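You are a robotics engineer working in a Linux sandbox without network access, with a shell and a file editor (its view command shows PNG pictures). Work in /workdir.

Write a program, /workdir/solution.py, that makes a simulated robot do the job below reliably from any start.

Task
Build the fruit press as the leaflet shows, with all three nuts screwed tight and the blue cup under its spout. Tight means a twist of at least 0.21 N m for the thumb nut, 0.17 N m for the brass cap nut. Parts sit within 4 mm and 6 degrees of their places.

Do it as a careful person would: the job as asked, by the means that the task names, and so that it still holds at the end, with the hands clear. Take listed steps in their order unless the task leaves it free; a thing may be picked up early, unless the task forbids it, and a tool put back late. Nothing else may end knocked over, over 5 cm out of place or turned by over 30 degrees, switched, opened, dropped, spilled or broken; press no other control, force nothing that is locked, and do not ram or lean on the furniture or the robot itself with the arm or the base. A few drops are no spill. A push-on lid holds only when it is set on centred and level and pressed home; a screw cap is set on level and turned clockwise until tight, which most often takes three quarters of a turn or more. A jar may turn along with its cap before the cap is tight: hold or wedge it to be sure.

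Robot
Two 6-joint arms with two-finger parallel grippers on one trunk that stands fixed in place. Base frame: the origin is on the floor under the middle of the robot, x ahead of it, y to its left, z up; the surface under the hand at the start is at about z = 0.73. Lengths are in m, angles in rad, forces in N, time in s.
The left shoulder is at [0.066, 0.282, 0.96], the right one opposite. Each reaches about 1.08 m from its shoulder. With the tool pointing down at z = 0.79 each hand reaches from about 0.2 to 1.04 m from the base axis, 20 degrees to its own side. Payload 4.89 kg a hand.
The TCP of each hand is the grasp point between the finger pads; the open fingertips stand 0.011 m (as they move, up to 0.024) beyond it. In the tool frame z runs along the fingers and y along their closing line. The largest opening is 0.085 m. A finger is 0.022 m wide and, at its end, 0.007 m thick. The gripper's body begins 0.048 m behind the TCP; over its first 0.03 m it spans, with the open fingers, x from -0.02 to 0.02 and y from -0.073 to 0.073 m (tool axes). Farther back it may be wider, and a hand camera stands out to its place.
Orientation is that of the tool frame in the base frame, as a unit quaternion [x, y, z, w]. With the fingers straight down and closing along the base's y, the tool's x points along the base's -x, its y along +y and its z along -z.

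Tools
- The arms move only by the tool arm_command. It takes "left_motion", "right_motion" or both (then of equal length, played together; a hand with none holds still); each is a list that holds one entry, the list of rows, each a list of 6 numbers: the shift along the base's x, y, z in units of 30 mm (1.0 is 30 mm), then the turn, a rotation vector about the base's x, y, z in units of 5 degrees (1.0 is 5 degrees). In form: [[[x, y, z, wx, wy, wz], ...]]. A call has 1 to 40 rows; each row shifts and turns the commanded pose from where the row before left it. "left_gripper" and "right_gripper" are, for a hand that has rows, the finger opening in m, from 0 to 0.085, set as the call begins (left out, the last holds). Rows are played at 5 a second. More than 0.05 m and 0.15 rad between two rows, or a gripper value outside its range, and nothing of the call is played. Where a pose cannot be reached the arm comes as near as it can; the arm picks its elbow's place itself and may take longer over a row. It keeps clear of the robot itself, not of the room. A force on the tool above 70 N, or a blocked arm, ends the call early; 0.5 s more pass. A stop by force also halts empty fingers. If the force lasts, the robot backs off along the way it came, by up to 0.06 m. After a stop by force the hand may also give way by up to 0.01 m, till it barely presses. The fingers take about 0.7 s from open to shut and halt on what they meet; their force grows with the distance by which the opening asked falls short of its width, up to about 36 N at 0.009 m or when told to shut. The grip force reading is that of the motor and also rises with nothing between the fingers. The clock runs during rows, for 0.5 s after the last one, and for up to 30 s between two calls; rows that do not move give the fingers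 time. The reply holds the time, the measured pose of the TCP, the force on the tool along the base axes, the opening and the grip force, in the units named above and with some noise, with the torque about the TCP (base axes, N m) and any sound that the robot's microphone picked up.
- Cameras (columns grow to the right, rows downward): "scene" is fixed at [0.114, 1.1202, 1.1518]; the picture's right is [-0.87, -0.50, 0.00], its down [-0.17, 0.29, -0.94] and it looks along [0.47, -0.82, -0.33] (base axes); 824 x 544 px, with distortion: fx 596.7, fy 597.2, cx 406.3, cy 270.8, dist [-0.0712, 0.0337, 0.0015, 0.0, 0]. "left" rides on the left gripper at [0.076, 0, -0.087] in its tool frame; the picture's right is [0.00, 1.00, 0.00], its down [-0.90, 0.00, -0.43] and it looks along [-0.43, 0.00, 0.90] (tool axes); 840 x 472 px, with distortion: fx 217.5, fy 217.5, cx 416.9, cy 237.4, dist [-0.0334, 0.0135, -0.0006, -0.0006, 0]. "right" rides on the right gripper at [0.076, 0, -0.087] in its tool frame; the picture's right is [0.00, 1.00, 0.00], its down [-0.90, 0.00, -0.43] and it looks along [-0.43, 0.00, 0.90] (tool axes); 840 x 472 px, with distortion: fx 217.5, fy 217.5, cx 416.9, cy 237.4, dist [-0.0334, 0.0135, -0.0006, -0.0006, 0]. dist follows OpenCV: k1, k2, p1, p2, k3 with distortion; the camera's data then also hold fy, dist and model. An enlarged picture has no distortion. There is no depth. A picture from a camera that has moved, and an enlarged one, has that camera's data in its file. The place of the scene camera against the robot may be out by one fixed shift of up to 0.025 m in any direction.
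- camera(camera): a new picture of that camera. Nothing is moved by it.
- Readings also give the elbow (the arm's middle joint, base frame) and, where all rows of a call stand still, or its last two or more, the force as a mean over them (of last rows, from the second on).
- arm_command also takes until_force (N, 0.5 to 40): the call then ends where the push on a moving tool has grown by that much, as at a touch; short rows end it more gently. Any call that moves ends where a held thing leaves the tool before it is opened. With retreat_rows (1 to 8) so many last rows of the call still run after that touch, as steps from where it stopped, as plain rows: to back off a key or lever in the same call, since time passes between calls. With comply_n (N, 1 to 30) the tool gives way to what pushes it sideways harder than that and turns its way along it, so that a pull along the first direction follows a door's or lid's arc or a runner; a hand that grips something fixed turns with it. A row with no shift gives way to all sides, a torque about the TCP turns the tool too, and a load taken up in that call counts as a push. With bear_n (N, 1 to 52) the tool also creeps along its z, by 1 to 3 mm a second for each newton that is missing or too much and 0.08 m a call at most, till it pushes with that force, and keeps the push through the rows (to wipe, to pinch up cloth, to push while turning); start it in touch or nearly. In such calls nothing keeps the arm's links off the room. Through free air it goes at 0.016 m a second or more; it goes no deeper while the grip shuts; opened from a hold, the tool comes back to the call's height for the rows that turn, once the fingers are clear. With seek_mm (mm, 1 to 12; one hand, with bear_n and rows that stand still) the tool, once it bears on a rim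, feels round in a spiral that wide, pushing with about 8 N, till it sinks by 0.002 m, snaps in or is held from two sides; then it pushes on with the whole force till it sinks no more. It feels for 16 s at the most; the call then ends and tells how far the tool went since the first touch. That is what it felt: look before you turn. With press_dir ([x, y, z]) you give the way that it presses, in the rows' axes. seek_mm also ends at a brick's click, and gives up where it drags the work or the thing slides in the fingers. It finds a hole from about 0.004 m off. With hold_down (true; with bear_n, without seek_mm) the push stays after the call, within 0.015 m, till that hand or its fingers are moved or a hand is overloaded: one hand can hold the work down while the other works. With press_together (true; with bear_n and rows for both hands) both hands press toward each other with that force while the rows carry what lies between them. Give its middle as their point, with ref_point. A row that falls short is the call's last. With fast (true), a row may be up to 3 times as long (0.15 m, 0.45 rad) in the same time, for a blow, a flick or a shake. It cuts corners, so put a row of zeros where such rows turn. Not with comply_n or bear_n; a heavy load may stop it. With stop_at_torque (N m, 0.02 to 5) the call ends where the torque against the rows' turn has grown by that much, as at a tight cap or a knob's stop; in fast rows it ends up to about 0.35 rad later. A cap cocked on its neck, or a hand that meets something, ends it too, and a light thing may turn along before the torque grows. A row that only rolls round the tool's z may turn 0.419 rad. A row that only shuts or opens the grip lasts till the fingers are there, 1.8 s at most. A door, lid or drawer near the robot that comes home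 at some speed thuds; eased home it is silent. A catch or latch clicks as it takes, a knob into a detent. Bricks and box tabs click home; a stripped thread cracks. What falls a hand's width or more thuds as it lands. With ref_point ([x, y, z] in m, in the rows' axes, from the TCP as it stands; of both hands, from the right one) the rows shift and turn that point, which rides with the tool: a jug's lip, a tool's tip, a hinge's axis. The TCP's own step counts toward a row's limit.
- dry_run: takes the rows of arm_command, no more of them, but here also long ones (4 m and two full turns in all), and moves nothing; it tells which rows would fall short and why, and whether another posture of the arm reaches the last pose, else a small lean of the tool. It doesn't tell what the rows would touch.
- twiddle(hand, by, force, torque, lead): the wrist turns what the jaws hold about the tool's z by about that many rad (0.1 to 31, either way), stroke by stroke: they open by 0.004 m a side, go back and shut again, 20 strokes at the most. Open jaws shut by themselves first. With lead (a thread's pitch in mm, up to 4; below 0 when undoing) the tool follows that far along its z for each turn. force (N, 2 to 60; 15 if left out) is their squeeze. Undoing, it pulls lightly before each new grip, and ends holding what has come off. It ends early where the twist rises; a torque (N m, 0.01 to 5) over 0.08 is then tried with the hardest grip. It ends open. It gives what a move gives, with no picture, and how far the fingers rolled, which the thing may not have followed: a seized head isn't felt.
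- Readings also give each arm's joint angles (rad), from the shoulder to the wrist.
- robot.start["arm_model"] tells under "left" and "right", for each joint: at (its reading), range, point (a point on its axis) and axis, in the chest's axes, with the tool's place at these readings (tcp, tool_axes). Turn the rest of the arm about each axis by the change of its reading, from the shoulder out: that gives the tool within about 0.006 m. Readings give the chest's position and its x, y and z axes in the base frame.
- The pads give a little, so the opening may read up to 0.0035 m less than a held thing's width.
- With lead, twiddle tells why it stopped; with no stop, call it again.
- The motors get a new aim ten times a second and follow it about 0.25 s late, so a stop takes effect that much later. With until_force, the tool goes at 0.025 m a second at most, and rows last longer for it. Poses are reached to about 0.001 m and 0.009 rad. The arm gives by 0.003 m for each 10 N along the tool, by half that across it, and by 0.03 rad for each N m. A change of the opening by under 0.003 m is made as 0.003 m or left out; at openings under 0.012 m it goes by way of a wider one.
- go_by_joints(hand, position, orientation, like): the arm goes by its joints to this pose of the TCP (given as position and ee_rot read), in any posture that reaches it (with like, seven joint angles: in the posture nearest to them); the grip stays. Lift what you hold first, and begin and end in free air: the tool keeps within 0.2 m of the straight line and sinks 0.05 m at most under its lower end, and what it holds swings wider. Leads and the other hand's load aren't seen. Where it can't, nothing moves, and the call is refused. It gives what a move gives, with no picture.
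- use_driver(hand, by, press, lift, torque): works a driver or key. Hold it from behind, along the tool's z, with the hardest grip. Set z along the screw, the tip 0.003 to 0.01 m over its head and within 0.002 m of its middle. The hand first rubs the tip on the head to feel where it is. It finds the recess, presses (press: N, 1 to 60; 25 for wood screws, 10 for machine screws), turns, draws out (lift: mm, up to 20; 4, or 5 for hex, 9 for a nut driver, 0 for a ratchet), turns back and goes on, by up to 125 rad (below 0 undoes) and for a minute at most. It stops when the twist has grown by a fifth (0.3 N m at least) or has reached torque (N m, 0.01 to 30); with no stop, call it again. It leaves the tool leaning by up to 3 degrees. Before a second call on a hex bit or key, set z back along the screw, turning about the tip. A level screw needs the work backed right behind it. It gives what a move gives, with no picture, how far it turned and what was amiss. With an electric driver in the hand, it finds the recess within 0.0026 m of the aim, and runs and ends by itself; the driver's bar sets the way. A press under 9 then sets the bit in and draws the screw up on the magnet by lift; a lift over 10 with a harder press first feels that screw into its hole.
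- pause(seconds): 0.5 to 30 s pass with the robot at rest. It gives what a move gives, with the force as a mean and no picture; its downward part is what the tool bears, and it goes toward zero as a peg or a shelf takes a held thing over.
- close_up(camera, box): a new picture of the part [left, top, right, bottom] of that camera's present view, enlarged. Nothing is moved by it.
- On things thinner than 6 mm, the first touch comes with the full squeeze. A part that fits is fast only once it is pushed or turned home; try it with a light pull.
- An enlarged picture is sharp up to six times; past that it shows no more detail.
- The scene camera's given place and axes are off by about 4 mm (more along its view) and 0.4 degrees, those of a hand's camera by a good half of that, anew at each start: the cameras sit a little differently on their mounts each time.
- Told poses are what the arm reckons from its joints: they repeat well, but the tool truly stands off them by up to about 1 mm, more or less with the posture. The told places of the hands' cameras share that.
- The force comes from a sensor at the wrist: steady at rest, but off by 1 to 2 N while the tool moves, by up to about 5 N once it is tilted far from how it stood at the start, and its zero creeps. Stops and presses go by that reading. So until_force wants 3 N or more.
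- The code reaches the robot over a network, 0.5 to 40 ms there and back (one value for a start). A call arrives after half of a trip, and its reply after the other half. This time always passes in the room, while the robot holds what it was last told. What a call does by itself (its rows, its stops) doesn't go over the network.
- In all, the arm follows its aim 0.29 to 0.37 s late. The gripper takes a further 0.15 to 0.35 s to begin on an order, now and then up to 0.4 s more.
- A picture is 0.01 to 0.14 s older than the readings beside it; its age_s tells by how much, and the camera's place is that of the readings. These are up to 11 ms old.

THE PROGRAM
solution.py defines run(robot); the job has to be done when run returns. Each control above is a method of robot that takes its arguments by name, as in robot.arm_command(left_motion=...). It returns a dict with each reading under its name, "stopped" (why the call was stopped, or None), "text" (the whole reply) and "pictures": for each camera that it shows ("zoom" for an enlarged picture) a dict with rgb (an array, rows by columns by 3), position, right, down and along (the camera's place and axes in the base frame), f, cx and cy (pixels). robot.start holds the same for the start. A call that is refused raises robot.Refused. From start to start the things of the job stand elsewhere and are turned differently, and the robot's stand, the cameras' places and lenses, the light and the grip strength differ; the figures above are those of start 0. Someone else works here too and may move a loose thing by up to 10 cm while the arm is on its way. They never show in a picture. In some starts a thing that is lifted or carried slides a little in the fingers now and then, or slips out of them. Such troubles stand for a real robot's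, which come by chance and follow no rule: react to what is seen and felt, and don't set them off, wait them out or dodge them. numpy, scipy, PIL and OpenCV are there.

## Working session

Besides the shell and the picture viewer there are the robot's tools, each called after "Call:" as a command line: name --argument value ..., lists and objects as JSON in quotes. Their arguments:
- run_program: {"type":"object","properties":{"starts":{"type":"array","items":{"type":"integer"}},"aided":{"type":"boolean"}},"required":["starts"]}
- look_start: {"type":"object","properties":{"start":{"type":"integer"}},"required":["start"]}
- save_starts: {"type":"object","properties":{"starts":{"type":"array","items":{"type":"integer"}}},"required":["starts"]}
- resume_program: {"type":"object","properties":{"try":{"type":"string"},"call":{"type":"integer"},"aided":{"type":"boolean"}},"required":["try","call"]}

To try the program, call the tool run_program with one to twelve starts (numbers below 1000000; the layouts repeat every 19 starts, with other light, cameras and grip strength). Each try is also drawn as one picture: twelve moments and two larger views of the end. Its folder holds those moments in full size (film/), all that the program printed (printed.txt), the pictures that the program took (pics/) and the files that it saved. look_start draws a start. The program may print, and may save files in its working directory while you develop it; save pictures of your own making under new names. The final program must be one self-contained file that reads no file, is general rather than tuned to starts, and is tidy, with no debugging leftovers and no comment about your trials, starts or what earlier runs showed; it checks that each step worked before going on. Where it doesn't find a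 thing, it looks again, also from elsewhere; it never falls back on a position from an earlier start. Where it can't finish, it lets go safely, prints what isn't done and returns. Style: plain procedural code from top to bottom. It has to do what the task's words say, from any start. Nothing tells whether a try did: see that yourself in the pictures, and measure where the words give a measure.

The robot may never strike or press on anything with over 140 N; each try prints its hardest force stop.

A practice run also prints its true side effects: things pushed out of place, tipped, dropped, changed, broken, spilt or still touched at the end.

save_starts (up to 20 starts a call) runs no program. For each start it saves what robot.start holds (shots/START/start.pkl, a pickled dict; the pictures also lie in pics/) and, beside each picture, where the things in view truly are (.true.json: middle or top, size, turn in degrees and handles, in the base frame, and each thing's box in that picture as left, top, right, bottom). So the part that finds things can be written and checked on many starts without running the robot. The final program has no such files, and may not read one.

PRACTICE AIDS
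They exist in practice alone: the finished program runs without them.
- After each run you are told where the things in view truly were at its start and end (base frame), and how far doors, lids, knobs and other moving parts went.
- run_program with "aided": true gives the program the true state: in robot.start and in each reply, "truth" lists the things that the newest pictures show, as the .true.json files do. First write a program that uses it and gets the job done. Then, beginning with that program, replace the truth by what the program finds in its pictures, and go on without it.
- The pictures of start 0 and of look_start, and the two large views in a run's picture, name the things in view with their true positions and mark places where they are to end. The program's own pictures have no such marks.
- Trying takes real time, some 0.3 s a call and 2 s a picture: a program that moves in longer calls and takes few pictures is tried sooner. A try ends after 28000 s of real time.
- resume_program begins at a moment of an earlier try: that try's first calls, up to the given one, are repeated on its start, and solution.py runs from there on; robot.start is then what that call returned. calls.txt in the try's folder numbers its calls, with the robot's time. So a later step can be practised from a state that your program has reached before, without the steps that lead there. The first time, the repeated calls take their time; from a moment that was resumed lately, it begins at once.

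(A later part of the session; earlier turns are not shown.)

Call:
run_program --starts '[115,116,117,118,119,120,121,122,123,124,125,126]'

```text
start 115: the program ran to its end; ended at 1383 s after 528 calls; force stops 0; side effects: none; picture: runs/065_start115/film.png
truly, at the start (base frame, m): fruit press stand middle [0.671, 0.154, 0.846], turned -92.0 degrees; tasting cup middle [0.515, 0.35, 0.762], turned -90.0 degrees; juice pan middle [0.712, 0.533, 0.746], turned -90.0 degrees; basket floor middle [0.542, 0.553, 0.745], turned -90.0 degrees; wooden stave middle [0.521, -0.053, 0.779], turned -94.0 degrees; wooden stave middle [0.518, -0.109, 0.779], turned -94.0 degrees; wooden stave middle [0.514, -0.165, 0.779], turned -94.0 degrees; wooden stave middle [0.51, -0.221, 0.779], turned -94.0 degrees; wooden stave middle [0.507, -0.277, 0.779], turned -94.0 degrees; wooden stave middle [0.591, -0.058, 0.779], turned -94.0 degrees; wooden stave middle [0.588, -0.113, 0.779], turned -94.0 degrees; wooden stave middle [0.584, -0.169, 0.779], turned -94.0 degrees; wooden stave middle [0.58, -0.225, 0.779], turned -94.0 degrees; wooden stave middle [0.577, -0.281, 0.779], turned -94.0 degrees; basket hoop middle [0.615, 0.377, 0.745], turned -90.0 degrees; press plunger middle [0.757, 0.37, 0.78], turned -90.0 degrees
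truly, at the end (base frame, m): fruit press stand middle [0.671, 0.154, 0.846], turned -92.0 degrees; tasting cup middle [0.546, 0.159, 0.757], turned -107.0 degrees; juice pan middle [0.651, 0.154, 0.811], turned -92.0 degrees; basket floor middle [0.672, 0.154, 0.814], turned 159.0 degrees; wooden stave middle [0.723, 0.151, 0.853], turned -93.0 degrees; wooden stave middle [0.711, 0.122, 0.853], turned 51.0 degrees; wooden stave middle [0.685, 0.105, 0.853], turned 15.0 degrees; wooden stave middle [0.659, 0.202, 0.853], turned 15.0 degrees; wooden stave middle [0.634, 0.185, 0.853], turned 51.0 degrees; wooden stave middle [0.714, 0.181, 0.853], turned -57.0 degrees; wooden stave middle [0.69, 0.2, 0.853], turned -22.0 degrees; wooden stave middle [0.654, 0.107, 0.853], turned -21.0 degrees; wooden stave middle [0.63, 0.126, 0.853], turned -57.0 degrees; wooden stave middle [0.623, 0.157, 0.853], turned -93.0 degrees; basket hoop middle [0.672, 0.153, 0.891], turned -127.0 degrees; press plunger middle [0.673, 0.154, 0.87], turned -111.0 degrees

start 116: the program ran to its end; ended at 1430 s after 551 calls; force stops 0; side effects: none; picture: runs/065_start116/film.png
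truly, at the start (base frame, m): fruit press stand middle [0.669, 0.248, 0.846], turned 19.0 degrees; tasting cup middle [0.513, 0.47, 0.762], turned -86.0 degrees; juice pan middle [0.697, 0.667, 0.746], turned -86.0 degrees; basket floor middle [0.526, 0.675, 0.745], turned -86.0 degrees; wooden stave middle [0.52, 0.047, 0.779], turned -90.0 degrees; wooden stave middle [0.52, -0.009, 0.779], turned -90.0 degrees; wooden stave middle [0.52, -0.065, 0.779], turned -90.0 degrees; wooden stave middle [0.52, -0.121, 0.779], turned -90.0 degrees; wooden stave middle [0.52, -0.177, 0.779], turned -90.0 degrees; wooden stave middle [0.59, 0.047, 0.779], turned -90.0 degrees; wooden stave middle [0.59, -0.009, 0.779], turned -90.0 degrees; wooden stave middle [0.59, -0.065, 0.779], turned -90.0 degrees; wooden stave middle [0.59, -0.121, 0.779], turned -90.0 degrees; wooden stave middle [0.59, -0.177, 0.779], turned -90.0 degrees; basket hoop middle [0.611, 0.504, 0.745], turned -86.0 degrees; press plunger middle [0.753, 0.507, 0.78], turned -86.0 degrees
truly, at the end (base frame, m): fruit press stand middle [0.669, 0.248, 0.846], turned 19.0 degrees; tasting cup middle [0.709, 0.13, 0.757], turned 172.0 degrees; juice pan middle [0.677, 0.228, 0.811], turned 18.0 degrees; basket floor middle [0.67, 0.248, 0.814], turned -90.0 degrees; wooden stave middle [0.655, 0.295, 0.853], turned 18.0 degrees; wooden stave middle [0.686, 0.295, 0.853], turned -18.0 degrees; wooden stave middle [0.711, 0.277, 0.853], turned -55.0 degrees; wooden stave middle [0.629, 0.219, 0.853], turned -54.0 degrees; wooden stave middle [0.655, 0.201, 0.853], turned -17.0 degrees; wooden stave middle [0.63, 0.278, 0.853], turned 54.0 degrees; wooden stave middle [0.62, 0.249, 0.853], turned -90.0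 degrees; wooden stave middle [0.72, 0.248, 0.853], turned -90.0 degrees; wooden stave middle [0.711, 0.219, 0.853], turned 53.0 degrees; wooden stave middle [0.686, 0.201, 0.853], turned 16.0 degrees; basket hoop middle [0.67, 0.249, 0.891], turned -133.0 degrees; press plunger middle [0.671, 0.248, 0.87], turned -98.0 degrees
Setback: the handwheel is not in the fingers any more.

start 117: the program ran to its end; ended at 1357 s after 521 calls; force stops 0; side effects: none; picture: runs/065_start117/film.png
truly, at the start (base frame, m): fruit press stand middle [0.455, 0.154, 0.846], turned 165.0 degrees; tasting cup middle [0.347, 0.357, 0.762], turned -93.0 degrees; juice pan middle [0.554, 0.528, 0.746], turned -93.0 degrees; basket floor middle [0.386, 0.558, 0.745], turned -93.0 degrees; wooden stave middle [0.363, -0.074, 0.779], turned -86.0 degrees; wooden stave middle [0.368, -0.129, 0.779], turned -86.0 degrees; wooden stave middle [0.372, -0.185, 0.779], turned -86.0 degrees; wooden stave middle [0.376, -0.241, 0.779], turned -86.0 degrees; wooden stave middle [0.38, -0.297, 0.779], turned -86.0 degrees; wooden stave middle [0.433, -0.068, 0.779], turned -86.0 degrees; wooden stave middle [0.437, -0.124, 0.779], turned -86.0 degrees; wooden stave middle [0.442, -0.18, 0.779], turned -86.0 degrees; wooden stave middle [0.446, -0.236, 0.779], turned -86.0 degrees; wooden stave middle [0.45, -0.292, 0.779], turned -86.0 degrees; basket hoop middle [0.448, 0.378, 0.745], turned -93.0 degrees; press plunger middle [0.59, 0.362, 0.78], turned -93.0 degrees
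truly, at the end (base frame, m): fruit press stand middle [0.455, 0.154, 0.846], turned 165.0 degrees; tasting cup middle [0.487, 0.275, 0.757], turned -34.0 degrees; juice pan middle [0.461, 0.174, 0.811], turned 165.0 degrees; basket floor middle [0.456, 0.154, 0.814], turned -159.0 degrees; wooden stave middle [0.443, 0.106, 0.853], turned -14.0 degrees; wooden stave middle [0.474, 0.107, 0.853], turned 21.0 degrees; wooden stave middle [0.498, 0.127, 0.853], turned 56.0 degrees; wooden stave middle [0.415, 0.181, 0.853], turned 57.0 degrees; wooden stave middle [0.439, 0.2, 0.853], turned 21.0 degrees; wooden stave middle [0.417, 0.122, 0.853], turned -52.0 degrees; wooden stave middle [0.407, 0.151, 0.853], turned -87.0 degrees; wooden stave middle [0.507, 0.156, 0.853], turned -87.0 degrees; wooden stave middle [0.495, 0.185, 0.853], turned -51.0 degrees; wooden stave middle [0.47, 0.202, 0.853], turned -16.0 degrees; basket hoop middle [0.456, 0.153, 0.891], turned -123.0 degrees; press plunger middle [0.455, 0.153, 0.87], turned -124.0 degrees
Setback: the stave is not in the fingers any more.

start 118: the program ran to its end; ended at 1308 s after 483 calls; force stops 0; side effects: none; picture: runs/065_start118/film.png
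truly, at the start (base frame, m): fruit press stand middle [0.55, 0.244, 0.846], turned -91.0 degrees; tasting cup middle [0.399, 0.499, 0.762], turned 143.0 degrees; juice pan middle [0.612, 0.633, 0.746], turned -90.0 degrees; basket floor middle [0.442, 0.653, 0.745], turned -90.0 degrees; wooden stave middle [0.42, 0.047, 0.779], turned -90.0 degrees; wooden stave middle [0.42, -0.009, 0.779], turned -90.0 degrees; wooden stave middle [0.42, -0.065, 0.779], turned -90.0 degrees; wooden stave middle [0.42, -0.121, 0.779], turned -90.0 degrees; wooden stave middle [0.42, -0.177, 0.779], turned -90.0 degrees; wooden stave middle [0.49, 0.047, 0.779], turned -90.0 degrees; wooden stave middle [0.49, -0.009, 0.779], turned -90.0 degrees; wooden stave middle [0.49, -0.065, 0.779], turned -90.0 degrees; wooden stave middle [0.49, -0.121, 0.779], turned -90.0 degrees; wooden stave middle [0.49, -0.177, 0.779], turned -90.0 degrees; basket hoop middle [0.515, 0.477, 0.745], turned -90.0 degrees; press plunger middle [0.655, 0.49, 0.78], turned -2.0 degrees
truly, at the end (base frame, m): fruit press stand middle [0.55, 0.244, 0.846], turned -91.0 degrees; tasting cup middle [0.425, 0.246, 0.757], turned 112.0 degrees; juice pan middle [0.529, 0.244, 0.811], turned -92.0 degrees; basket floor middle [0.551, 0.243, 0.814], turned -57.0 degrees; wooden stave middle [0.601, 0.24, 0.853], turned -93.0 degrees; wooden stave middle [0.59, 0.212, 0.853], turned 51.0 degrees; wooden stave middle [0.565, 0.195, 0.853], turned 15.0 degrees; wooden stave middle [0.534, 0.197, 0.853], turned -20.0 degrees; wooden stave middle [0.51, 0.216, 0.853], turned -57.0 degrees; wooden stave middle [0.592, 0.271, 0.853], turned -57.0 degrees; wooden stave middle [0.569, 0.289, 0.853], turned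 -21.0 degrees; wooden stave middle [0.538, 0.291, 0.853], turned 15.0 degrees; wooden stave middle [0.512, 0.274, 0.853], turned 51.0 degrees; wooden stave middle [0.501, 0.245, 0.853], turned -93.0 degrees; basket hoop middle [0.551, 0.243, 0.891], turned -140.0 degrees; press plunger middle [0.55, 0.243, 0.87], turned -18.0 degrees

start 119: the program ran to its end; ended at 1545 s after 564 calls; force stops 0; side effects: none; picture: runs/065_start119/film.png
truly, at the start (base frame, m): fruit press stand middle [0.615, 0.25, 0.846], turned -90.0 degrees; tasting cup middle [0.449, 0.484, 0.762], turned -106.0 degrees; juice pan middle [0.645, 0.664, 0.746], turned -85.0 degrees; basket floor middle [0.474, 0.671, 0.745], turned -85.0 degrees; wooden stave middle [0.471, 0.043, 0.779], turned -93.0 degrees; wooden stave middle [0.469, -0.013, 0.779], turned -93.0 degrees; wooden stave middle [0.466, -0.069, 0.779], turned -93.0 degrees; wooden stave middle [0.463, -0.125, 0.779], turned -93.0 degrees; wooden stave middle [0.461, -0.181, 0.779], turned -93.0 degrees; wooden stave middle [0.541, 0.039, 0.779], turned -93.0 degrees; wooden stave middle [0.538, -0.017, 0.779], turned -93.0 degrees; wooden stave middle [0.536, -0.072, 0.779], turned -93.0 degrees; wooden stave middle [0.533, -0.128, 0.779], turned -93.0 degrees; wooden stave middle [0.531, -0.184, 0.779], turned -93.0 degrees; basket hoop middle [0.561, 0.501, 0.745], turned -85.0 degrees; press plunger middle [0.699, 0.494, 0.78], turned 31.0 degrees
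truly, at the end (base frame, m): fruit press stand middle [0.615, 0.25, 0.846], turned -90.0 degrees; tasting cup middle [0.49, 0.25, 0.757], turned -136.0 degrees; juice pan middle [0.594, 0.251, 0.811], turned -90.0 degrees; basket floor middle [0.616, 0.25, 0.814], turned 161.0 degrees; wooden stave middle [0.665, 0.249, 0.853], turned -91.0 degrees; wooden stave middle [0.656, 0.221, 0.853], turned 53.0 degrees; wooden stave middle [0.566, 0.25, 0.853], turned 89.0 degrees; wooden stave middle [0.632, 0.297, 0.853], turned -19.0 degrees; wooden stave middle [0.6, 0.203, 0.853], turned -19.0 degrees; wooden stave middle [0.656, 0.277, 0.853], turned -55.0 degrees; wooden stave middle [0.631, 0.202, 0.853], turned 17.0 degrees; wooden stave middle [0.601, 0.298, 0.853], turned 17.0 degrees; wooden stave middle [0.576, 0.28, 0.853], turned 53.0 degrees; wooden stave middle [0.575, 0.221, 0.853], turned -55.0 degrees; basket hoop middle [0.615, 0.249, 0.891], turned -134.0 degrees; press plunger middle [0.615, 0.25, 0.87], turned 16.0 degrees
Setback: the stave is not in the fingers any more.

start 120: the program ran to its end; ended at 1380 s after 525 calls; force stops 0; side effects: none; picture: runs/065_start120/film.png
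truly, at the start (base frame, m): fruit press stand middle [0.615, 0.2, 0.846], turned -90.0 degrees; tasting cup middle [0.447, 0.489, 0.762], turned 84.0 degrees; juice pan middle [0.662, 0.583, 0.746], turned -90.0 degrees; basket floor middle [0.492, 0.603, 0.745], turned -90.0 degrees; wooden stave middle [0.471, -0.031, 0.779], turned -93.0 degrees; wooden stave middle [0.468, -0.087, 0.779], turned -93.0 degrees; wooden stave middle [0.465, -0.143, 0.779], turned -93.0 degrees; wooden stave middle [0.462, -0.199, 0.779], turned -93.0 degrees; wooden stave middle [0.459, -0.255, 0.779], turned -93.0 degrees; wooden stave middle [0.541, -0.035, 0.779], turned -93.0 degrees; wooden stave middle [0.538, -0.091, 0.779], turned -93.0 degrees; wooden stave middle [0.535, -0.147, 0.779], turned -93.0 degrees; wooden stave middle [0.532, -0.203, 0.779], turned -93.0 degrees; wooden stave middle [0.528, -0.259, 0.779], turned -93.0 degrees; basket hoop middle [0.565, 0.427, 0.745], turned -90.0 degrees; press plunger middle [0.707, 0.42, 0.78], turned -90.0 degrees
truly, at the end (base frame, m): fruit press stand middle [0.615, 0.2, 0.846], turned -90.0 degrees; tasting cup middle [0.49, 0.2, 0.757], turned 55.0 degrees; juice pan middle [0.594, 0.2, 0.811], turned -90.0 degrees; basket floor middle [0.616, 0.2, 0.814], turned 162.0 degrees; wooden stave middle [0.666, 0.2, 0.853], turned -89.0 degrees; wooden stave middle [0.657, 0.171, 0.853], turned 55.0 degrees; wooden stave middle [0.632, 0.153, 0.853], turned 18.0 degrees; wooden stave middle [0.6, 0.247, 0.853], turned 19.0 degrees; wooden stave middle [0.576, 0.17, 0.853], turned -53.0 degrees; wooden stave middle [0.657, 0.23, 0.853], turned -53.0 degrees; wooden stave middle [0.631, 0.248, 0.853], turned -18.0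 degrees; wooden stave middle [0.601, 0.152, 0.853], turned -16.0 degrees; wooden stave middle [0.576, 0.229, 0.853], turned 54.0 degrees; wooden stave middle [0.566, 0.2, 0.853], turned -89.0 degrees; basket hoop middle [0.616, 0.2, 0.891], turned -123.0 degrees; press plunger middle [0.615, 0.201, 0.87], turned -120.0 degrees

start 121: the program ran to its end; ended at 1310 s after 495 calls; force stops 0; side effects: none; picture: runs/065_start121/film.png
truly, at the start (base frame, m): fruit press stand middle [0.558, 0.148, 0.846], turned 158.0 degrees; tasting cup middle [0.398, 0.422, 0.762], turned -16.0 degrees; juice pan middle [0.612, 0.533, 0.746], turned -90.0 degrees; basket floor middle [0.442, 0.553, 0.745], turned -90.0 degrees; wooden stave middle [0.428, -0.06, 0.779], turned -93.0 degrees; wooden stave middle [0.425, -0.116, 0.779], turned -93.0 degrees; wooden stave middle [0.422, -0.172, 0.779], turned -93.0 degrees; wooden stave middle [0.419, -0.228, 0.779], turned -93.0 degrees; wooden stave middle [0.416, -0.284, 0.779], turned -93.0 degrees; wooden stave middle [0.498, -0.064, 0.779], turned -93.0 degrees; wooden stave middle [0.495, -0.12, 0.779], turned -93.0 degrees; wooden stave middle [0.492, -0.176, 0.779], turned -93.0 degrees; wooden stave middle [0.489, -0.231, 0.779], turned -93.0 degrees; wooden stave middle [0.486, -0.287, 0.779], turned -93.0 degrees; basket hoop middle [0.515, 0.377, 0.745], turned -90.0 degrees; press plunger middle [0.675, 0.355, 0.78], turned 116.0 degrees
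truly, at the end (base frame, m): fruit press stand middle [0.558, 0.148, 0.846], turned 158.0 degrees; tasting cup middle [0.604, 0.265, 0.757], turned 22.0 degrees; juice pan middle [0.566, 0.168, 0.811], turned 158.0 degrees; basket floor middle [0.559, 0.149, 0.814], turned -166.0 degrees; wooden stave middle [0.54, 0.103, 0.853], turned -22.0 degrees; wooden stave middle [0.517, 0.123, 0.853], turned -58.0 degrees; wooden stave middle [0.598, 0.117, 0.853], turned 50.0 degrees; wooden stave middle [0.521, 0.181, 0.853], turned 50.0 degrees; wooden stave middle [0.547, 0.197, 0.853], turned 14.0 degrees; wooden stave middle [0.572, 0.101, 0.853], turned 14.0 degrees; wooden stave middle [0.51, 0.152, 0.853], turned -94.0 degrees; wooden stave middle [0.608, 0.146, 0.853], turned -94.0 degrees; wooden stave middle [0.601, 0.176, 0.853], turned -57.0 degrees; wooden stave middle [0.577, 0.195, 0.853], turned -22.0 degrees; basket hoop middle [0.559, 0.148, 0.891], turned -128.0 degrees; press plunger middle [0.558, 0.148, 0.87], turned 94.0 degrees

start 122: the program ran to its end; ended at 1368 s after 502 calls; force stops 0; side effects: none; picture: runs/065_start122/film.png
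truly, at the start (base frame, m): fruit press stand middle [0.503, 0.244, 0.846], turned 161.0 degrees; tasting cup middle [0.365, 0.45, 0.762], turned -90.0 degrees; juice pan middle [0.562, 0.633, 0.746], turned -90.0 degrees; basket floor middle [0.392, 0.653, 0.745], turned -90.0 degrees; wooden stave middle [0.38, 0.03, 0.779], turned -94.0 degrees; wooden stave middle [0.375, -0.026, 0.779], turned -94.0 degrees; wooden stave middle [0.371, -0.082, 0.779], turned -94.0 degrees; wooden stave middle [0.366, -0.138, 0.779], turned -94.0 degrees; wooden stave middle [0.362, -0.193, 0.779], turned -94.0 degrees; wooden stave middle [0.449, 0.024, 0.779], turned -94.0 degrees; wooden stave middle [0.445, -0.031, 0.779], turned -94.0 degrees; wooden stave middle [0.441, -0.087, 0.779], turned -94.0 degrees; wooden stave middle [0.436, -0.143, 0.779], turned -94.0 degrees; wooden stave middle [0.432, -0.199, 0.779], turned -94.0 degrees; basket hoop middle [0.465, 0.477, 0.745], turned -90.0 degrees; press plunger middle [0.607, 0.47, 0.78], turned -90.0 degrees
truly, at the end (base frame, m): fruit press stand middle [0.503, 0.244, 0.846], turned 161.0 degrees; tasting cup middle [0.544, 0.362, 0.757], turned -50.0 degrees; juice pan middle [0.51, 0.264, 0.811], turned 161.0 degrees; basket floor middle [0.504, 0.244, 0.814], turned -163.0 degrees; wooden stave middle [0.489, 0.197, 0.853], turned -19.0 degrees; wooden stave middle [0.463, 0.215, 0.853], turned -55.0 degrees; wooden stave middle [0.455, 0.245, 0.853], turned -91.0 degrees; wooden stave middle [0.465, 0.274, 0.853], turned 53.0 degrees; wooden stave middle [0.49, 0.292, 0.853], turned 17.0 degrees; wooden stave middle [0.52, 0.196, 0.853], turned 17.0 degrees; wooden stave middle [0.544, 0.214, 0.853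], turned 53.0 degrees; wooden stave middle [0.555, 0.243, 0.853], turned -91.0 degrees; wooden stave middle [0.545, 0.273, 0.853], turned -56.0 degrees; wooden stave middle [0.521, 0.291, 0.853], turned -19.0 degrees; basket hoop middle [0.505, 0.244, 0.891], turned -140.0 degrees; press plunger middle [0.505, 0.244, 0.87], turned -111.0 degrees
Setback: the plunger is not where it should be.

start 123: the program ran to its end; ended at 1554 s after 597 calls; force stops 0; side effects: none; picture: runs/065_start123/film.png
truly, at the start (base frame, m): fruit press stand middle [0.504, 0.317, 0.846], turned 166.0 degrees; tasting cup middle [0.349, 0.565, 0.762], turned 172.0 degrees; juice pan middle [0.562, 0.683, 0.746], turned -90.0 degrees; basket floor middle [0.392, 0.703, 0.745], turned -90.0 degrees; wooden stave middle [0.369, 0.099, 0.779], turned -92.0 degrees; wooden stave middle [0.367, 0.043, 0.779], turned -92.0 degrees; wooden stave middle [0.365, -0.013, 0.779], turned -92.0 degrees; wooden stave middle [0.362, -0.069, 0.779], turned -92.0 degrees; wooden stave middle [0.36, -0.125, 0.779], turned -92.0 degrees; wooden stave middle [0.439, 0.096, 0.779], turned -92.0 degrees; wooden stave middle [0.437, 0.04, 0.779], turned -92.0 degrees; wooden stave middle [0.435, -0.016, 0.779], turned -92.0 degrees; wooden stave middle [0.432, -0.072, 0.779], turned -92.0 degrees; wooden stave middle [0.43, -0.128, 0.779], turned -92.0 degrees; basket hoop middle [0.465, 0.527, 0.745], turned -90.0 degrees; press plunger middle [0.607, 0.52, 0.78], turned -90.0 degrees
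truly, at the end (base frame, m): fruit press stand middle [0.501, 0.304, 0.846], turned 166.0 degrees; tasting cup middle [0.531, 0.425, 0.757], turned -157.0 degrees; juice pan middle [0.506, 0.325, 0.811], turned 167.0 degrees; basket floor middle [0.502, 0.305, 0.814], turned 166.0 degrees; wooden stave middle [0.49, 0.256, 0.853], turned -14.0 degrees; wooden stave middle [0.464, 0.273, 0.853], turned -50.0 degrees; wooden stave middle [0.453, 0.302, 0.853], turned -86.0 degrees; wooden stave middle [0.46, 0.331, 0.853], turned 58.0 degrees; wooden stave middle [0.484, 0.351, 0.853], turned 22.0 degrees; wooden stave middle [0.521, 0.259, 0.853], turned 23.0 degrees; wooden stave middle [0.545, 0.279, 0.853], turned 58.0 degrees; wooden stave middle [0.552, 0.309, 0.853], turned -86.0 degrees; wooden stave middle [0.541, 0.337, 0.853], turned -50.0 degrees; wooden stave middle [0.515, 0.353, 0.853], turned -14.0 degrees; basket hoop middle [0.502, 0.305, 0.891], turned -134.0 degrees; press plunger middle [0.5, 0.306, 0.87], turned -121.0 degrees
Setback: the stave is not in the fingers any more.
Setback: the cap nut is not where it should be.

start 124: the program ran to its end; ended at 1312 s after 500 calls; force stops 1, the hardest at 70 N; side effects: none; picture: runs/065_start124/film.png
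truly, at the start (base frame, m): fruit press stand middle [0.472, 0.144, 0.846], turned -158.0 degrees; tasting cup middle [0.395, 0.397, 0.762], turned -95.0 degrees; juice pan middle [0.609, 0.561, 0.746], turned -95.0 degrees; basket floor middle [0.441, 0.597, 0.745], turned -95.0 degrees; wooden stave middle [0.42, -0.053, 0.779], turned -90.0 degrees; wooden stave middle [0.42, -0.109, 0.779], turned -90.0 degrees; wooden stave middle [0.42, -0.165, 0.779], turned -90.0 degrees; wooden stave middle [0.42, -0.221, 0.779], turned -90.0 degrees; wooden stave middle [0.42, -0.277, 0.779], turned -90.0 degrees; wooden stave middle [0.49, -0.053, 0.779], turned -90.0 degrees; wooden stave middle [0.49, -0.109, 0.779], turned -90.0 degrees; wooden stave middle [0.49, -0.165, 0.779], turned -90.0 degrees; wooden stave middle [0.49, -0.221, 0.779], turned -90.0 degrees; wooden stave middle [0.49, -0.277, 0.779], turned -90.0 degrees; basket hoop middle [0.498, 0.415, 0.745], turned -95.0 degrees; press plunger middle [0.615, 0.413, 0.78], turned -95.0 degrees
truly, at the end (base frame, m): fruit press stand middle [0.471, 0.145, 0.846], turned -158.0 degrees; tasting cup middle [0.425, 0.261, 0.757], turned -179.0 degrees; juice pan middle [0.464, 0.164, 0.811], turned -158.0 degrees; basket floor middle [0.473, 0.144, 0.814], turned -122.0 degrees; wooden stave middle [0.491, 0.098, 0.853], turned 21.0 degrees; wooden stave middle [0.516, 0.118, 0.853], turned 57.0 degrees; wooden stave middle [0.523, 0.147, 0.853], turned -86.0 degrees; wooden stave middle [0.423, 0.141, 0.853], turned -86.0 degrees; wooden stave middle [0.431, 0.171, 0.853], turned 58.0 degrees; wooden stave middle [0.461, 0.096, 0.853], turned -14.0 degrees; wooden stave middle [0.434, 0.113, 0.853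], turned -50.0 degrees; wooden stave middle [0.511, 0.176, 0.853], turned -51.0 degrees; wooden stave middle [0.485, 0.193, 0.853], turned -14.0 degrees; wooden stave middle [0.454, 0.19, 0.853], turned 22.0 degrees; basket hoop middle [0.473, 0.145, 0.891], turned -125.0 degrees; press plunger middle [0.471, 0.145, 0.87], turned -133.0 degrees

start 125: the program ran to its end; ended at 1342 s after 532 calls; force stops 0; side effects: none; picture: runs/065_start125/film.png
truly, at the start (base frame, m): fruit press stand middle [0.544, 0.188, 0.846], turned -16.0 degrees; tasting cup middle [0.398, 0.485, 0.762], turned -119.0 degrees; juice pan middle [0.613, 0.586, 0.746], turned -92.0 degrees; basket floor middle [0.443, 0.612, 0.745], turned -92.0 degrees; wooden stave middle [0.42, -0.003, 0.779], turned -90.0 degrees; wooden stave middle [0.42, -0.059, 0.779], turned -90.0 degrees; wooden stave middle [0.42, -0.115, 0.779], turned -90.0 degrees; wooden stave middle [0.42, -0.171, 0.779], turned -90.0 degrees; wooden stave middle [0.42, -0.227, 0.779], turned -90.0 degrees; wooden stave middle [0.49, -0.003, 0.779], turned -90.0 degrees; wooden stave middle [0.49, -0.059, 0.779], turned -90.0 degrees; wooden stave middle [0.49, -0.115, 0.779], turned -90.0 degrees; wooden stave middle [0.49, -0.171, 0.779], turned -90.0 degrees; wooden stave middle [0.49, -0.227, 0.779], turned -90.0 degrees; basket hoop middle [0.51, 0.433, 0.745], turned -92.0 degrees; press plunger middle [0.661, 0.418, 0.78], turned 84.0 degrees
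truly, at the end (base frame, m): fruit press stand middle [0.546, 0.195, 0.846], turned -16.0 degrees; tasting cup middle [0.51, 0.075, 0.757], turned 105.0 degrees; juice pan middle [0.54, 0.175, 0.811], turned -17.0 degrees; basket floor middle [0.546, 0.195, 0.814], turned -126.0 degrees; wooden stave middle [0.562, 0.242, 0.853], turned -18.0 degrees; wooden stave middle [0.587, 0.224, 0.853], turned -54.0 degrees; wooden stave middle [0.506, 0.224, 0.853], turned 53.0 degrees; wooden stave middle [0.588, 0.165, 0.853], turned 54.0 degrees; wooden stave middle [0.562, 0.147, 0.853], turned 18.0 degrees; wooden stave middle [0.531, 0.242, 0.853], turned 17.0 degrees; wooden stave middle [0.597, 0.194, 0.853], turned -90.0 degrees; wooden stave middle [0.497, 0.194, 0.853], turned -90.0 degrees; wooden stave middle [0.507, 0.165, 0.853], turned -54.0 degrees; wooden stave middle [0.532, 0.148, 0.853], turned -18.0 degrees; basket hoop middle [0.546, 0.194, 0.891], turned -124.0 degrees; press plunger middle [0.546, 0.195, 0.87], turned 53.0 degrees
Setback: the thumb nut needs another grip.

start 126: the program ran to its end; ended at 1278 s after 495 calls; force stops 0; side effects: none; picture: runs/065_start126/film.png
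truly, at the start (base frame, m): fruit press stand middle [0.494, 0.249, 0.846], turned -86.0 degrees; tasting cup middle [0.358, 0.455, 0.762], turned -90.0 degrees; juice pan middle [0.554, 0.639, 0.746], turned -90.0 degrees; basket floor middle [0.384, 0.658, 0.745], turned -90.0 degrees; wooden stave middle [0.37, 0.047, 0.779], turned -90.0 degrees; wooden stave middle [0.37, -0.009, 0.779], turned -90.0 degrees; wooden stave middle [0.37, -0.065, 0.779], turned -90.0 degrees; wooden stave middle [0.37, -0.121, 0.779], turned -90.0 degrees; wooden stave middle [0.37, -0.177, 0.779], turned -90.0 degrees; wooden stave middle [0.44, 0.047, 0.779], turned -90.0 degrees; wooden stave middle [0.44, -0.009, 0.779], turned -90.0 degrees; wooden stave middle [0.44, -0.065, 0.779], turned -90.0 degrees; wooden stave middle [0.44, -0.121, 0.779], turned -90.0 degrees; wooden stave middle [0.44, -0.177, 0.779], turned -90.0 degrees; basket hoop middle [0.458, 0.483, 0.745], turned -90.0 degrees; press plunger middle [0.6, 0.476, 0.78], turned -90.0 degrees
truly, at the end (base frame, m): fruit press stand middle [0.494, 0.249, 0.846], turned -86.0 degrees; tasting cup middle [0.369, 0.24, 0.757], turned -116.0 degrees; juice pan middle [0.474, 0.248, 0.811], turned -86.0 degrees; basket floor middle [0.495, 0.249, 0.814], turned 129.0 degrees; wooden stave middle [0.544, 0.251, 0.853], turned -87.0 degrees; wooden stave middle [0.536, 0.222, 0.853], turned 57.0 degrees; wooden stave middle [0.508, 0.296, 0.853], turned -15.0 degrees; wooden stave middle [0.481, 0.201, 0.853], turned -14.0 degrees; wooden stave middle [0.455, 0.217, 0.853], turned -50.0 degrees; wooden stave middle [0.534, 0.28, 0.853], turned -51.0 degrees; wooden stave middle [0.513, 0.202, 0.853], turned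 20.0 degrees; wooden stave middle [0.477, 0.295, 0.853], turned 21.0 degrees; wooden stave middle [0.453, 0.276, 0.853], turned 57.0 degrees; wooden stave middle [0.445, 0.247, 0.853], turned -86.0 degrees; basket hoop middle [0.495, 0.249, 0.891], turned -134.0 degrees; press plunger middle [0.495, 0.248, 0.87], turned -116.0 degrees
```

```bash
cd /workdir; for s in 115 116 117 118 119 120 121 122 123 124 125 126; do echo "== $s $(grep -c . runs/065_start$s/log.txt) $(grep -E '^(DONE|GIVEUP|FAIL)' runs/065_start$s/log.txt | tr '\n' ' ')"; awk '/^STEP 13/,/^STEP 16/' runs/065_start$s/log.txt | grep -E "slots|misfit hoop|  down|SETBACK|hold" | sed 's/  slots \[\(.*\)\]/S[\1]/; s/1\. */1/g' | tr '\n' ';' | tr -s ' ' | cut -c1-520; echo; grep -E "  nut " runs/065_start$s/log.txt | tr '\n' ';'; echo; done
```

```text
== 115 615 DONE True 
S[1111111111]; hold [-0.3 -0.1 3.3 | 0.1 0.3 -0.0] 0.34 0.75 0.75; down [0.5 0.2 4.2 | -0.5 -0.0 0.1]; misfit hoop 0.72; down [0.0 0.1 -2.7 | -0.2 -0.3 -0.3]; misfit hoop 0.54;S[1111111111]; misfit hoop 0.51; hold [0.8 -0.2 -11 | -0.2 -0.8 0.0] 0.51 0.56 0.56; down [14 11 -0.6 | -0.2 -0.2 0.2];S[1111111111]; misfit hoop 0.46; hold [-0.0 -0.6 0.2 | -0.1 -0.1 -0.2] 0.58 0.58 0.58; down [0.4 -0.0 -0.1 | -0.2 0.0 0.2];

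  nut True [-0.1 0.1 -0.2 | 0.0 0.0 -6.5];  nut True [-1.0 0.9 0.6 | 0.0 0.0 -28.4];  nut True [-0.1 -0.1 0.1 | 0.0 0.0 -10.7];
== 116 636 DONE True 
S[1111111111]; hold [-0.6 -0.0 4.0 | 0.1 0.3 0.0] 0.36 0.71 0.71; down [0.2 0.0 4.4 | 0.1 -0.4 -0.0]; misfit hoop 0.58; down [0.4 0.3 -4.8 | 0.1 -0.2 -0.1]; misfit hoop 0.58;S[1111111111]; misfit hoop 0.61; down [0.6 0.2 -4.2 | 0.3 -0.1 -0.1]; misfit hoop 0.57; hold [-0.5 -0.1 0.8 | -0.0 0.2 0.0] 0.52 0.55 0.55; down [10 -0.8 0.2 | 0.3 -0.1 0.2];S[1111111111]; misfit hoop 0.53; hold [-0.0 0.2 -0.7 | 0.0 -0.0 0.1] 0.55 0.55 0.55; down [-0.1 -0.1 -0.8 | 0.4 0.2 -0.0];

  nut True [-0.0 -0.4 -0.4 | 0.0 0.0 41.5];  nut True [0.2 0.1 0.3 | 0.0 0.0 -32.7];  nut True [-0.2 0.3 0.5 | 0.0 0.0 -21.0];
== 117 598 DONE True 
S[1111111111]; hold [-0.3 0.1 3.5 | 0.0 0.2 -0.0] 0.34 0.72 0.73; down [14 -0.2 4.6 | -0.5 0.5 0.8]; misfit hoop 0.41;S[1111111111]; misfit hoop 0.46; hold [0.5 -0.6 0.4 | -0.1 -0.3 0.0] 0.53 0.54 0.54; down [0.4 -18 0.0 | 0.2 0.2 0.4];S[1111111111]; misfit hoop 0.42; hold [-0.1 0.5 0.7 | 0.4 -0.7 -0.3] 0.51 0.52 0.52; down [-0.1 -0.1 -0.2 | 0.0 0.3 0.6];

  nut True [-0.3 -0.2 0.3 | 0.0 0.0 -20.1];  nut True [0.0 0.5 -0.0 | 0.0 0.0 -8.1];  nut True [-0.2 0.1 -0.2 | 0.0 0.0 -5.6];
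== 118 561 DONE True 
S[1111111111]; hold [-0.1 -0.3 4.1 | -0.1 -0.3 0.0] 0.32 0.38 0.77; down [16 -0.2 -17 | -0.3 -0.1 -0.5]; misfit hoop 0.45;S[1111111111]; misfit hoop 0.49; hold [0.6 11 -0.2 | -0.0 -0.2 0.0] 0.48 0.48 0.48; down [-0.2 0.5 0.1 | -0.8 -0.2 0.1];S[1111111111]; misfit hoop 0.46; hold [-0.2 0.4 0.6 | -0.0 -0.0 -0.3] 0.55 0.55 0.55; down [0.4 0.5 0.3 | -0.4 0.5 0.1];

  nut True [0.5 0.6 -0.6 | 0.0 0.0 -3.2];  nut True [-0.6 0.2 0.2 | 0.0 0.0 30.5];  nut True [0.0 0.1 0.6 | 0.0 0.0 -4.2];
== 119 645 DONE True 
S[1111111111]; hold [-10 0.3 3.3 | 0.6 18 0.0] 0.73 0.74 0.75; down [0.8 -0.3 -0.4 | 0.1 0.2 -0.4]; misfit hoop 0.4;S[1111111111]; misfit hoop 0.42; hold [-0.3 0.3 0.3 | 0.0 -0.4 -0.0] 0.54 0.54 0.54; down [17 -11 -0.4 | -0.2 -0.1 0.0]; down [-0.1 0.3 -0.3 | -0.3 -0.3 0.0];S[1111111111]; misfit hoop 0.37; hold [-0.1 0.1 0.5 | 0.0 0.0 -0.0] 0.55 0.55 0.55; down [0.7 -0.3 -0.3 | -0.2 0.0 0.1];

  nut True [0.1 0.3 -0.5 | 0.0 0.0 46.7];  nut True [0.2 0.5 -0.7 | 0.0 0.0 5.2];  nut True [0.3 -0.2 -0.5 | 0.0 0.0 -31.0];
== 120 610 DONE True 
S[1111111111]; hold [0.3 -0.8 3.8 | 0.0 0.1 -0.0] 0.3 0.39 0.71; down [11 -0.1 4.2 | -0.2 -0.1 0.2]; misfit hoop 0.53;S[1111111111]; misfit hoop 0.69; down [0.4 0.1 -4.6 | 0.0 0.2 0.1]; misfit hoop 0.44; hold [-0.3 -0.8 0.4 | 0.0 0.1 0.0] 0.49 0.51 0.51; down [-0.4 0.3 0.7 | 0.6 -0.3 0.0];S[1111111111]; misfit hoop 0.52; hold [-0.4 -0.6 -0.5 | 0.0 0.0 0.2] 0.47 0.47 0.47; down [0.0 -0.2 -0.9 | 0.4 -0.4 0.2];

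  nut True [-0.8 0.4 0.8 | 0.0 0.0 -8.8];  nut True [-0.3 0.2 -0.0 | 0.0 0.0 -15.9];  nut True [-1.1 0.5 1.2 | 0.0 0.0 14.4];
== 121 576 DONE True 
S[1111111111]; hold [-0.2 0.1 3.9 | -0.0 -0.1 0.0] 0.32 0.73 0.73; down [13 -0.6 -0.3 | 0.1 0.1 -0.1]; misfit hoop 0.32;S[1111111111]; misfit hoop 0.34; hold [0.0 0.3 -0.3 | -0.2 -0.4 0.0] 0.52 0.52 0.52; down [0.6 -17 -0.3 | -0.3 -0.0 0.1]; down [0.3 -0.6 0.2 | -0.5 -0.0 0.1];S[1111111111]; misfit hoop 0.42; hold [0.4 0.8 0.7 | 0.2 -0.4 -0.3] 0.5 0.51 0.51; down [-0.1 -0.3 0.1 | -0.1 -0.4 0.1];

  nut True [-1.1 0.8 1.1 | 0.0 0.0 1.6];  nut True [-0.4 0.9 0.5 | 0.0 0.0 -33.1];  nut True [0.2 0.4 -1.3 | 0.0 0.0 29.3];
== 122 576 DONE True 
S[11110.48 11111]; hold [-0.1 0.3 3.6 | -0.3 -0.9 -0.0] 0.36 0.74 0.74; down [0.9 -0.8 0.8 | -0.2 -0.1 0.3]; misfit hoop 0.43;S[11110.97 11111]; misfit hoop 0.45;SETBACK the plunger is not where it should be call 343; hold [-0.8 0.1 0.5 | 0.0 0.3 0.0] 0.62 0.62 0.62; down [2.1 -0.8 -0.5 | 0.1 -0.2 0.3];S[1111111111]; misfit hoop 0.47; hold [-0.2 0.5 0.7 | 0.1 -0.3 -0.1] 0.58 0.58 0.58; down [0.0 0.1 0.1 | 0.2 -0.0 -0.1];

  nut True [-0.4 -0.3 -0.3 | 0.0 0.0 -6.4];  nut True [-0.7 -0.2 0.0 | 0.0 0.0 5.8];  nut True [-0.3 0.3 -0.2 | 0.0 0.0 14.0];
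== 123 681 DONE True 
S[1111111111]; hold [-0.1 -0.3 3.5 | 0.1 0.4 0.0] 0.31 0.74 0.74; down [10 -0.1 -10 | 0.1 -0.2 -0.1]; misfit hoop 0.46;S[1111111111]; misfit hoop 0.48; hold [-0.8 -0.3 -3.1 | -0.0 0.3 0.0] 0.47 0.61 0.59; down [-0.7 12 -0.3 | 0.3 -0.3 0.1];S[1111111111]; misfit hoop 0.49; hold [-0.0 -0.4 0.2 | -0.1 0.2 -0.1] 0.52 0.52 0.52; down [0.4 -0.2 -0.5 | 0.1 0.1 0.1];

  nut True [-0.7 -0.5 -0.2 | 0.0 0.0 -25.2];  nut True [-0.4 -0.4 -0.4 | 0.0 0.0 25.2];  nut True [0.5 0.2 -0.9 | 0.0 0.0 -10.6];
== 124 569 DONE True 
S[1111111111]; hold [0.3 -0.2 4.0 | -0.3 -10 -0.0] 0.38 0.4 0.73; down [0.9 -0.3 -12 | 0.1 0.4 0.0]; misfit hoop 0.42;S[1111111111]; misfit hoop 0.45; hold [0.0 0.2 0.4 | 0.1 0.1 0.0] 0.55 0.54 0.54; down [0.0 0.4 0.1 | 0.3 -0.2 0.0];S[1111111111]; misfit hoop 0.39; hold [0.1 -0.1 0.7 | 0.1 0.2 0.2] 0.59 0.59 0.59; down [0.6 0.2 0.3 | 0.1 -0.1 0.1];

  nut True [-0.6 0.0 0.2 | 0.0 0.0 -6.9];  nut True [-0.6 0.2 0.2 | 0.0 0.0 -18.2];  nut True [-0.1 -0.1 -0.5 | 0.0 0.0 5.8];
== 125 614 DONE True 
S[1111111111]; hold [0.4 -0.5 3.9 | -0.3 -0.9 0.0] 0.36 0.38 0.75; down [11 -0.2 -2.0 | -0.0 -0.0 -0.7]; misfit hoop 0.44;S[1111111111]; misfit hoop 0.39; hold [-0.1 0.2 0.7 | -0.1 -0.2 0.0] 0.55 0.55 0.55; down [10 -13 70.6 | -0.3 -0.1 -0.8]; hold [-0.7 -12 0.2 | -0.1 -0.3 0.0] 0.47 0.47 0.35; down [10 -10 69.3 | -0.1 0.0 -0.8]; hold [-0.6 -0.7 0.9 | -0.0 -0.0 0.0] 0.44 0.45 0.45; down [0.6 -11 0.2 | -0.0 -0.2 -0.8]; down [0.1 -0.1 -0.1 | -0.1 -0.1 -0.8];S[1111111111]; misfit hoop 0.26; hold [-0.3 -0.5 12 | 0.1 -0

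  nut True [-1.0 -0.1 0.2 | 0.0 0.0 -3.7];  nut True [-0.5 1.0 0.0 | 0.0 0.0 46.9];  nut True [-0.1 -0.2 -0.4 | 0.0 0.0 18.4];
== 126 576 DONE True 
S[1111111111]; hold [0.7 -0.5 3.8 | -0.3 -13 0.0] 0.4 0.4 0.76; down [11 -0.2 3.4 | -0.7 0.3 0.3]; misfit hoop 0.67; down [0.4 0.3 -4.5 | -0.1 0.5 0.3]; misfit hoop 0.37;S[1111111111]; misfit hoop 0.4; hold [-0.0 -0.4 -0.0 | 0.0 0.2 0.0] 0.53 0.53 0.53; down [11 -0.7 -0.0 | 0.5 -0.0 -0.2];S[1111111111]; misfit hoop 0.37; hold [0.0 -0.8 -0.4 | -0.1 -0.2 0.4] 0.54 0.55 0.55; down [0.4 -0.3 -0.9 | 0.3 -0.2 -0.1];

  nut True [-0.8 -0.7 0.0 | 0.0 0.0 -2.5];  nut True [0.1 -0.2 0.2 | 0.0 0.0 -39.0];  nut True [0.3 0.2 -0.7 | 0.0 0.0 2.0];
```

```bash
cd /workdir; grep -n -i -B8 -A8 "70 N\|too hard\|above 70\|force on the tool \(was\|went\|rose\)" runs/065_start124/log.txt | cut -c1-260 | head -50; cat runs/065_start124/printed.txt
```

```text
1-
2-    #1 9s arm r n=14  [0.3995, -0.6604, 1.1396] F [0.0, 0.5, 0.2] w 0.0851 0.1 
3-    #2 11s arm l n=2 {'left_gripper': 0.0} [0.5532, 0.0891, 1.0981] F [-0.5, 0.8, 0.1] w 0.0 27.3 
4-    #3 15s arm l n=15  [0.4701, 0.1404, 0.8453] F [1.0, 1.0, 0.3] w 0.0 27.0 
5:    #4 18s arm l n=28 {'until_force': 4.0} [0.4697, 0.1412, 0.8239] F [-1.3, 0.6, 1.7] w 0.0 0.1 stopped in row 14 (left hand): the force on the tool passed its limit at 70 N (the readings are from after the stop)
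6-    #5 20s arm l n=3  [0.4698, 0.1413, 0.8437] F [0.2, 0.5, -1.1] w 0.0 0.0 
7-    #6 24s arm l n=17  [0.569, 0.1795, 1.022] F [-0.2, 0.7, -0.4] w 0.0 0.1 
8-    #7 26s arm l n=2 {'left_gripper': 0.06} [0.5689, 0.1795, 1.022] F [-0.4, 0.4, -0.3] w 0.0603 0.0 
9-    #10 30s arm l n=17  [0.569, 0.1795, 1.0222] F [0.5, 1.0, -0.9] w 0.0603 0.1 
10-    #13 34s arm l n=17  [0.5692, 0.1797, 1.0223] F [-0.4, 1.0, -0.1] w 0.0603 0.0 
11-    #16 37s arm l n=13  [0.3718, 0.1017, 1.0223] F [0.2, 0.1, -0.1] w 0.0603 0.0 
12-    #19 43s arm l n=23  [0.3718, 0.1016, 1.0225] F [-0.4, 0.2, -0.1] w 0.0603 0.0 
13-    #22 46s arm l n=9  [0.5169, 0.1443, 1.0594] F [-0.3, 0.9, -0.1] w 0.0603 0.1 
--
466-    #411 670s arm l n=5  [0.5648, -0.1756, 0.7946] F [-0.2, -0.6, -0.8] w 0.0296 33.4 
467-    #412 674s arm l n=17  [0.5709, 0.1835, 1.0171] F [0.3, -0.3, -0.6] w 0.0296 33.3 
468-  hold [0.1 0.0 -0.6 | 0.0 0.3 0.0] 0.6 0.59 0.59
469-  support crossbar [-0.4 0.2 0.0 | 0.0 0.0 0.0] 0.54
470-    #416 676s arm l n=2  [0.5702, 0.184, 1.0049] F [0.0, 1.1, -0.8] w 0.0296 33.4 
471-    #417 677s arm l n=2  [0.5701, 0.184, 0.9966] F [-0.2, -0.5, -0.2] w 0.0296 34.2 
472-    #418 678s arm l n=10 {'until_force': 10} [0.5699, 0.1836, 0.9878] F [-0.7, 0.9, 1.1] w 0.0296 33.5 stopped in row 5 (left hand): TOUCH
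473-  down [-0.6 -0.2 7.5 | -0.1 -0.0 0.2]
474:    #419 748s twi l n=0 {'hand': 'left', 'by': np.float64(31.0), 'force': 25, 'torque': 0.3, 'lead': 1.25} [0.5697, 0.1835, 0.9855] F [-0.4, 0.8, -0.6] w 0.0444 0.0  stops so far: 1, the hardest at 70 N fingers rolled: 18.326 strokes: 7
475:    #420 813s twi l n=0 {'hand': 'left', 'by': np.float64(31.0), 'force': 25, 'torque': 0.3, 'lead': 1.25} [0.5698, 0.1839, 0.9844] F [1.0, 0.7, 0.3] w 0.044 0.1  stops so far: 1, the hardest at 70 N fingers rolled: 15.708 strokes: 6
476:    #421 848s twi l n=0 {'hand': 'left', 'by': np.float64(31.0), 'force': 25, 'torque': 0.3, 'lead': 1.25} [0.5694, 0.1839, 0.9838] F [-1.0, 1.1, 0.0] w 0.0429 0.0 the twist at the wrist rose to the torque asked for stops so far: 1, the hardest at 70 N fin
477-    #422 850s arm l n=2 {'left_gripper': 0.044} [0.5694, 0.1839, 0.9838] F [-0.9, 1.1, -0.2] w 0.0429 0.1 
478-    #423 851s arm l n=5  [0.5697, 0.1837, 1.0206] F [-1.1, 0.4, -0.2] w 0.0429 0.1 
479-    #425 854s arm l n=7  [0.5876, 0.2513, 1.0705] F [-0.5, 0.3, 0.2] w 0.0429 0.0 
480-  measured thumb nut 0 [-0.6 0.0 -3.0 | -0.0 2.4 -0.0] 0.55 z 220.86
481-  levelled [0.1 0.2 -3.3 | 0.4 1.0 -0.0] 0.54
482-  nut True [-0.6 0.0 0.2 | 0.0 0.0 -6.9]
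483-STEP 17 after call 426 real 1146
484-== thumb nut 1 left call 426 rolls 0.01 0.07
--
493-    #434 868s arm l n=5  [0.5802, -0.3042, 0.7948] F [0.4, 0.6, -1.5] w 0.0296 33.7 
494-    #435 872s arm l n=18  [0.3749, 0.1058, 1.0168] F [-0.5, -0.4, 0.3] w 0.0296 33.9 
495-  hold [-1.1 0.4 0.5 | 0.3 0.7 -0.0] 0.62 0.62 0.62
496-  support crossbar [0.1 -0.6 0.0 | 0.0 0.0 -0.3] 0.58
497-    #439 874s arm l n=2  [0.3748, 0.1057, 1.004] F [-0.6, 1.3, 0.7] w 0.0296 33.7 
498-    #440 875s arm l n=2  [0.375, 0.1055, 0.9952] F [-0.6, 0.2, 0.1] w 0.0296 33.9 
499-    #441 877s arm l n=10 {'until_force': 10} [0.3742, 0.105, 0.9874] F [0.3, 0.0, 0.5] w 0.0285 33.7 stopped in row 6 (left hand): TOUCH
500-  down [-0.3 -0.1 8.0 | -0.2 0.1 -0.0]
501:    #442 947s twi l n=0 {'hand': 'left', 'by': np.float64(31.0), 'force': 25, 'torque': 0.3, 'lead': 1.25} [0.3728, 0.1056, 0.9845] F [-0.3, 0.0, 0.3] w 0.0437 0.0  stops so far: 1, the hardest at 70 N fingers rolled: 18.326 strokes: 7
502:    #443 1012s twi l n=0 {'hand': 'left', 'by': np.float64(31.0), 'force': 25, 'torque': 0.3, 'lead': 1.25} [0.3727, 0.1054, 0.9824] F [-0.7, -0.2, -0.9] w 0.0437 0.2  stops so far: 1, the hardest at 70 N fingers rolled: 15.882 strokes: 6
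503:    #444 1049s twi l n=0 {'hand': 'left', 'by': np.float64(31.0), 'force': 25, 'torque': 0.3, 'lead': 1.25} [0.3732, 0.1054, 0.9821] F [0.2, 0.3, -0.5] w 0.0429 0.0 the twist at the wrist rose to the torque asked for stops so far: 1, the hardest at 70 N fi
504-    #445 1050s arm l n=2 {'left_gripper': 0.044} [0.3732, 0.1054, 0.9821] F [0.3, 0.3, -1.0] w 0.0429 0.1 
505-    #446 1051s arm l n=5  [0.373, 0.1052, 1.0191] F [0.2, 0.4, -0.3] w 0.0429 0.1 
506-    #448 1054s arm l n=7  [0.4198, 0.1575, 1.0686] F [-1.2, 0.2, -0.1] w 0.0429 0.1 
507-  measured thumb nut 1 [1.1 -0.3 -2.4 | 0.3 -1.1 -0.0] 0.56 z 220.59
508-  levelled [1.1 -0.6 -2.5 | -0.6 -1.1 -0.0] 0.56
```

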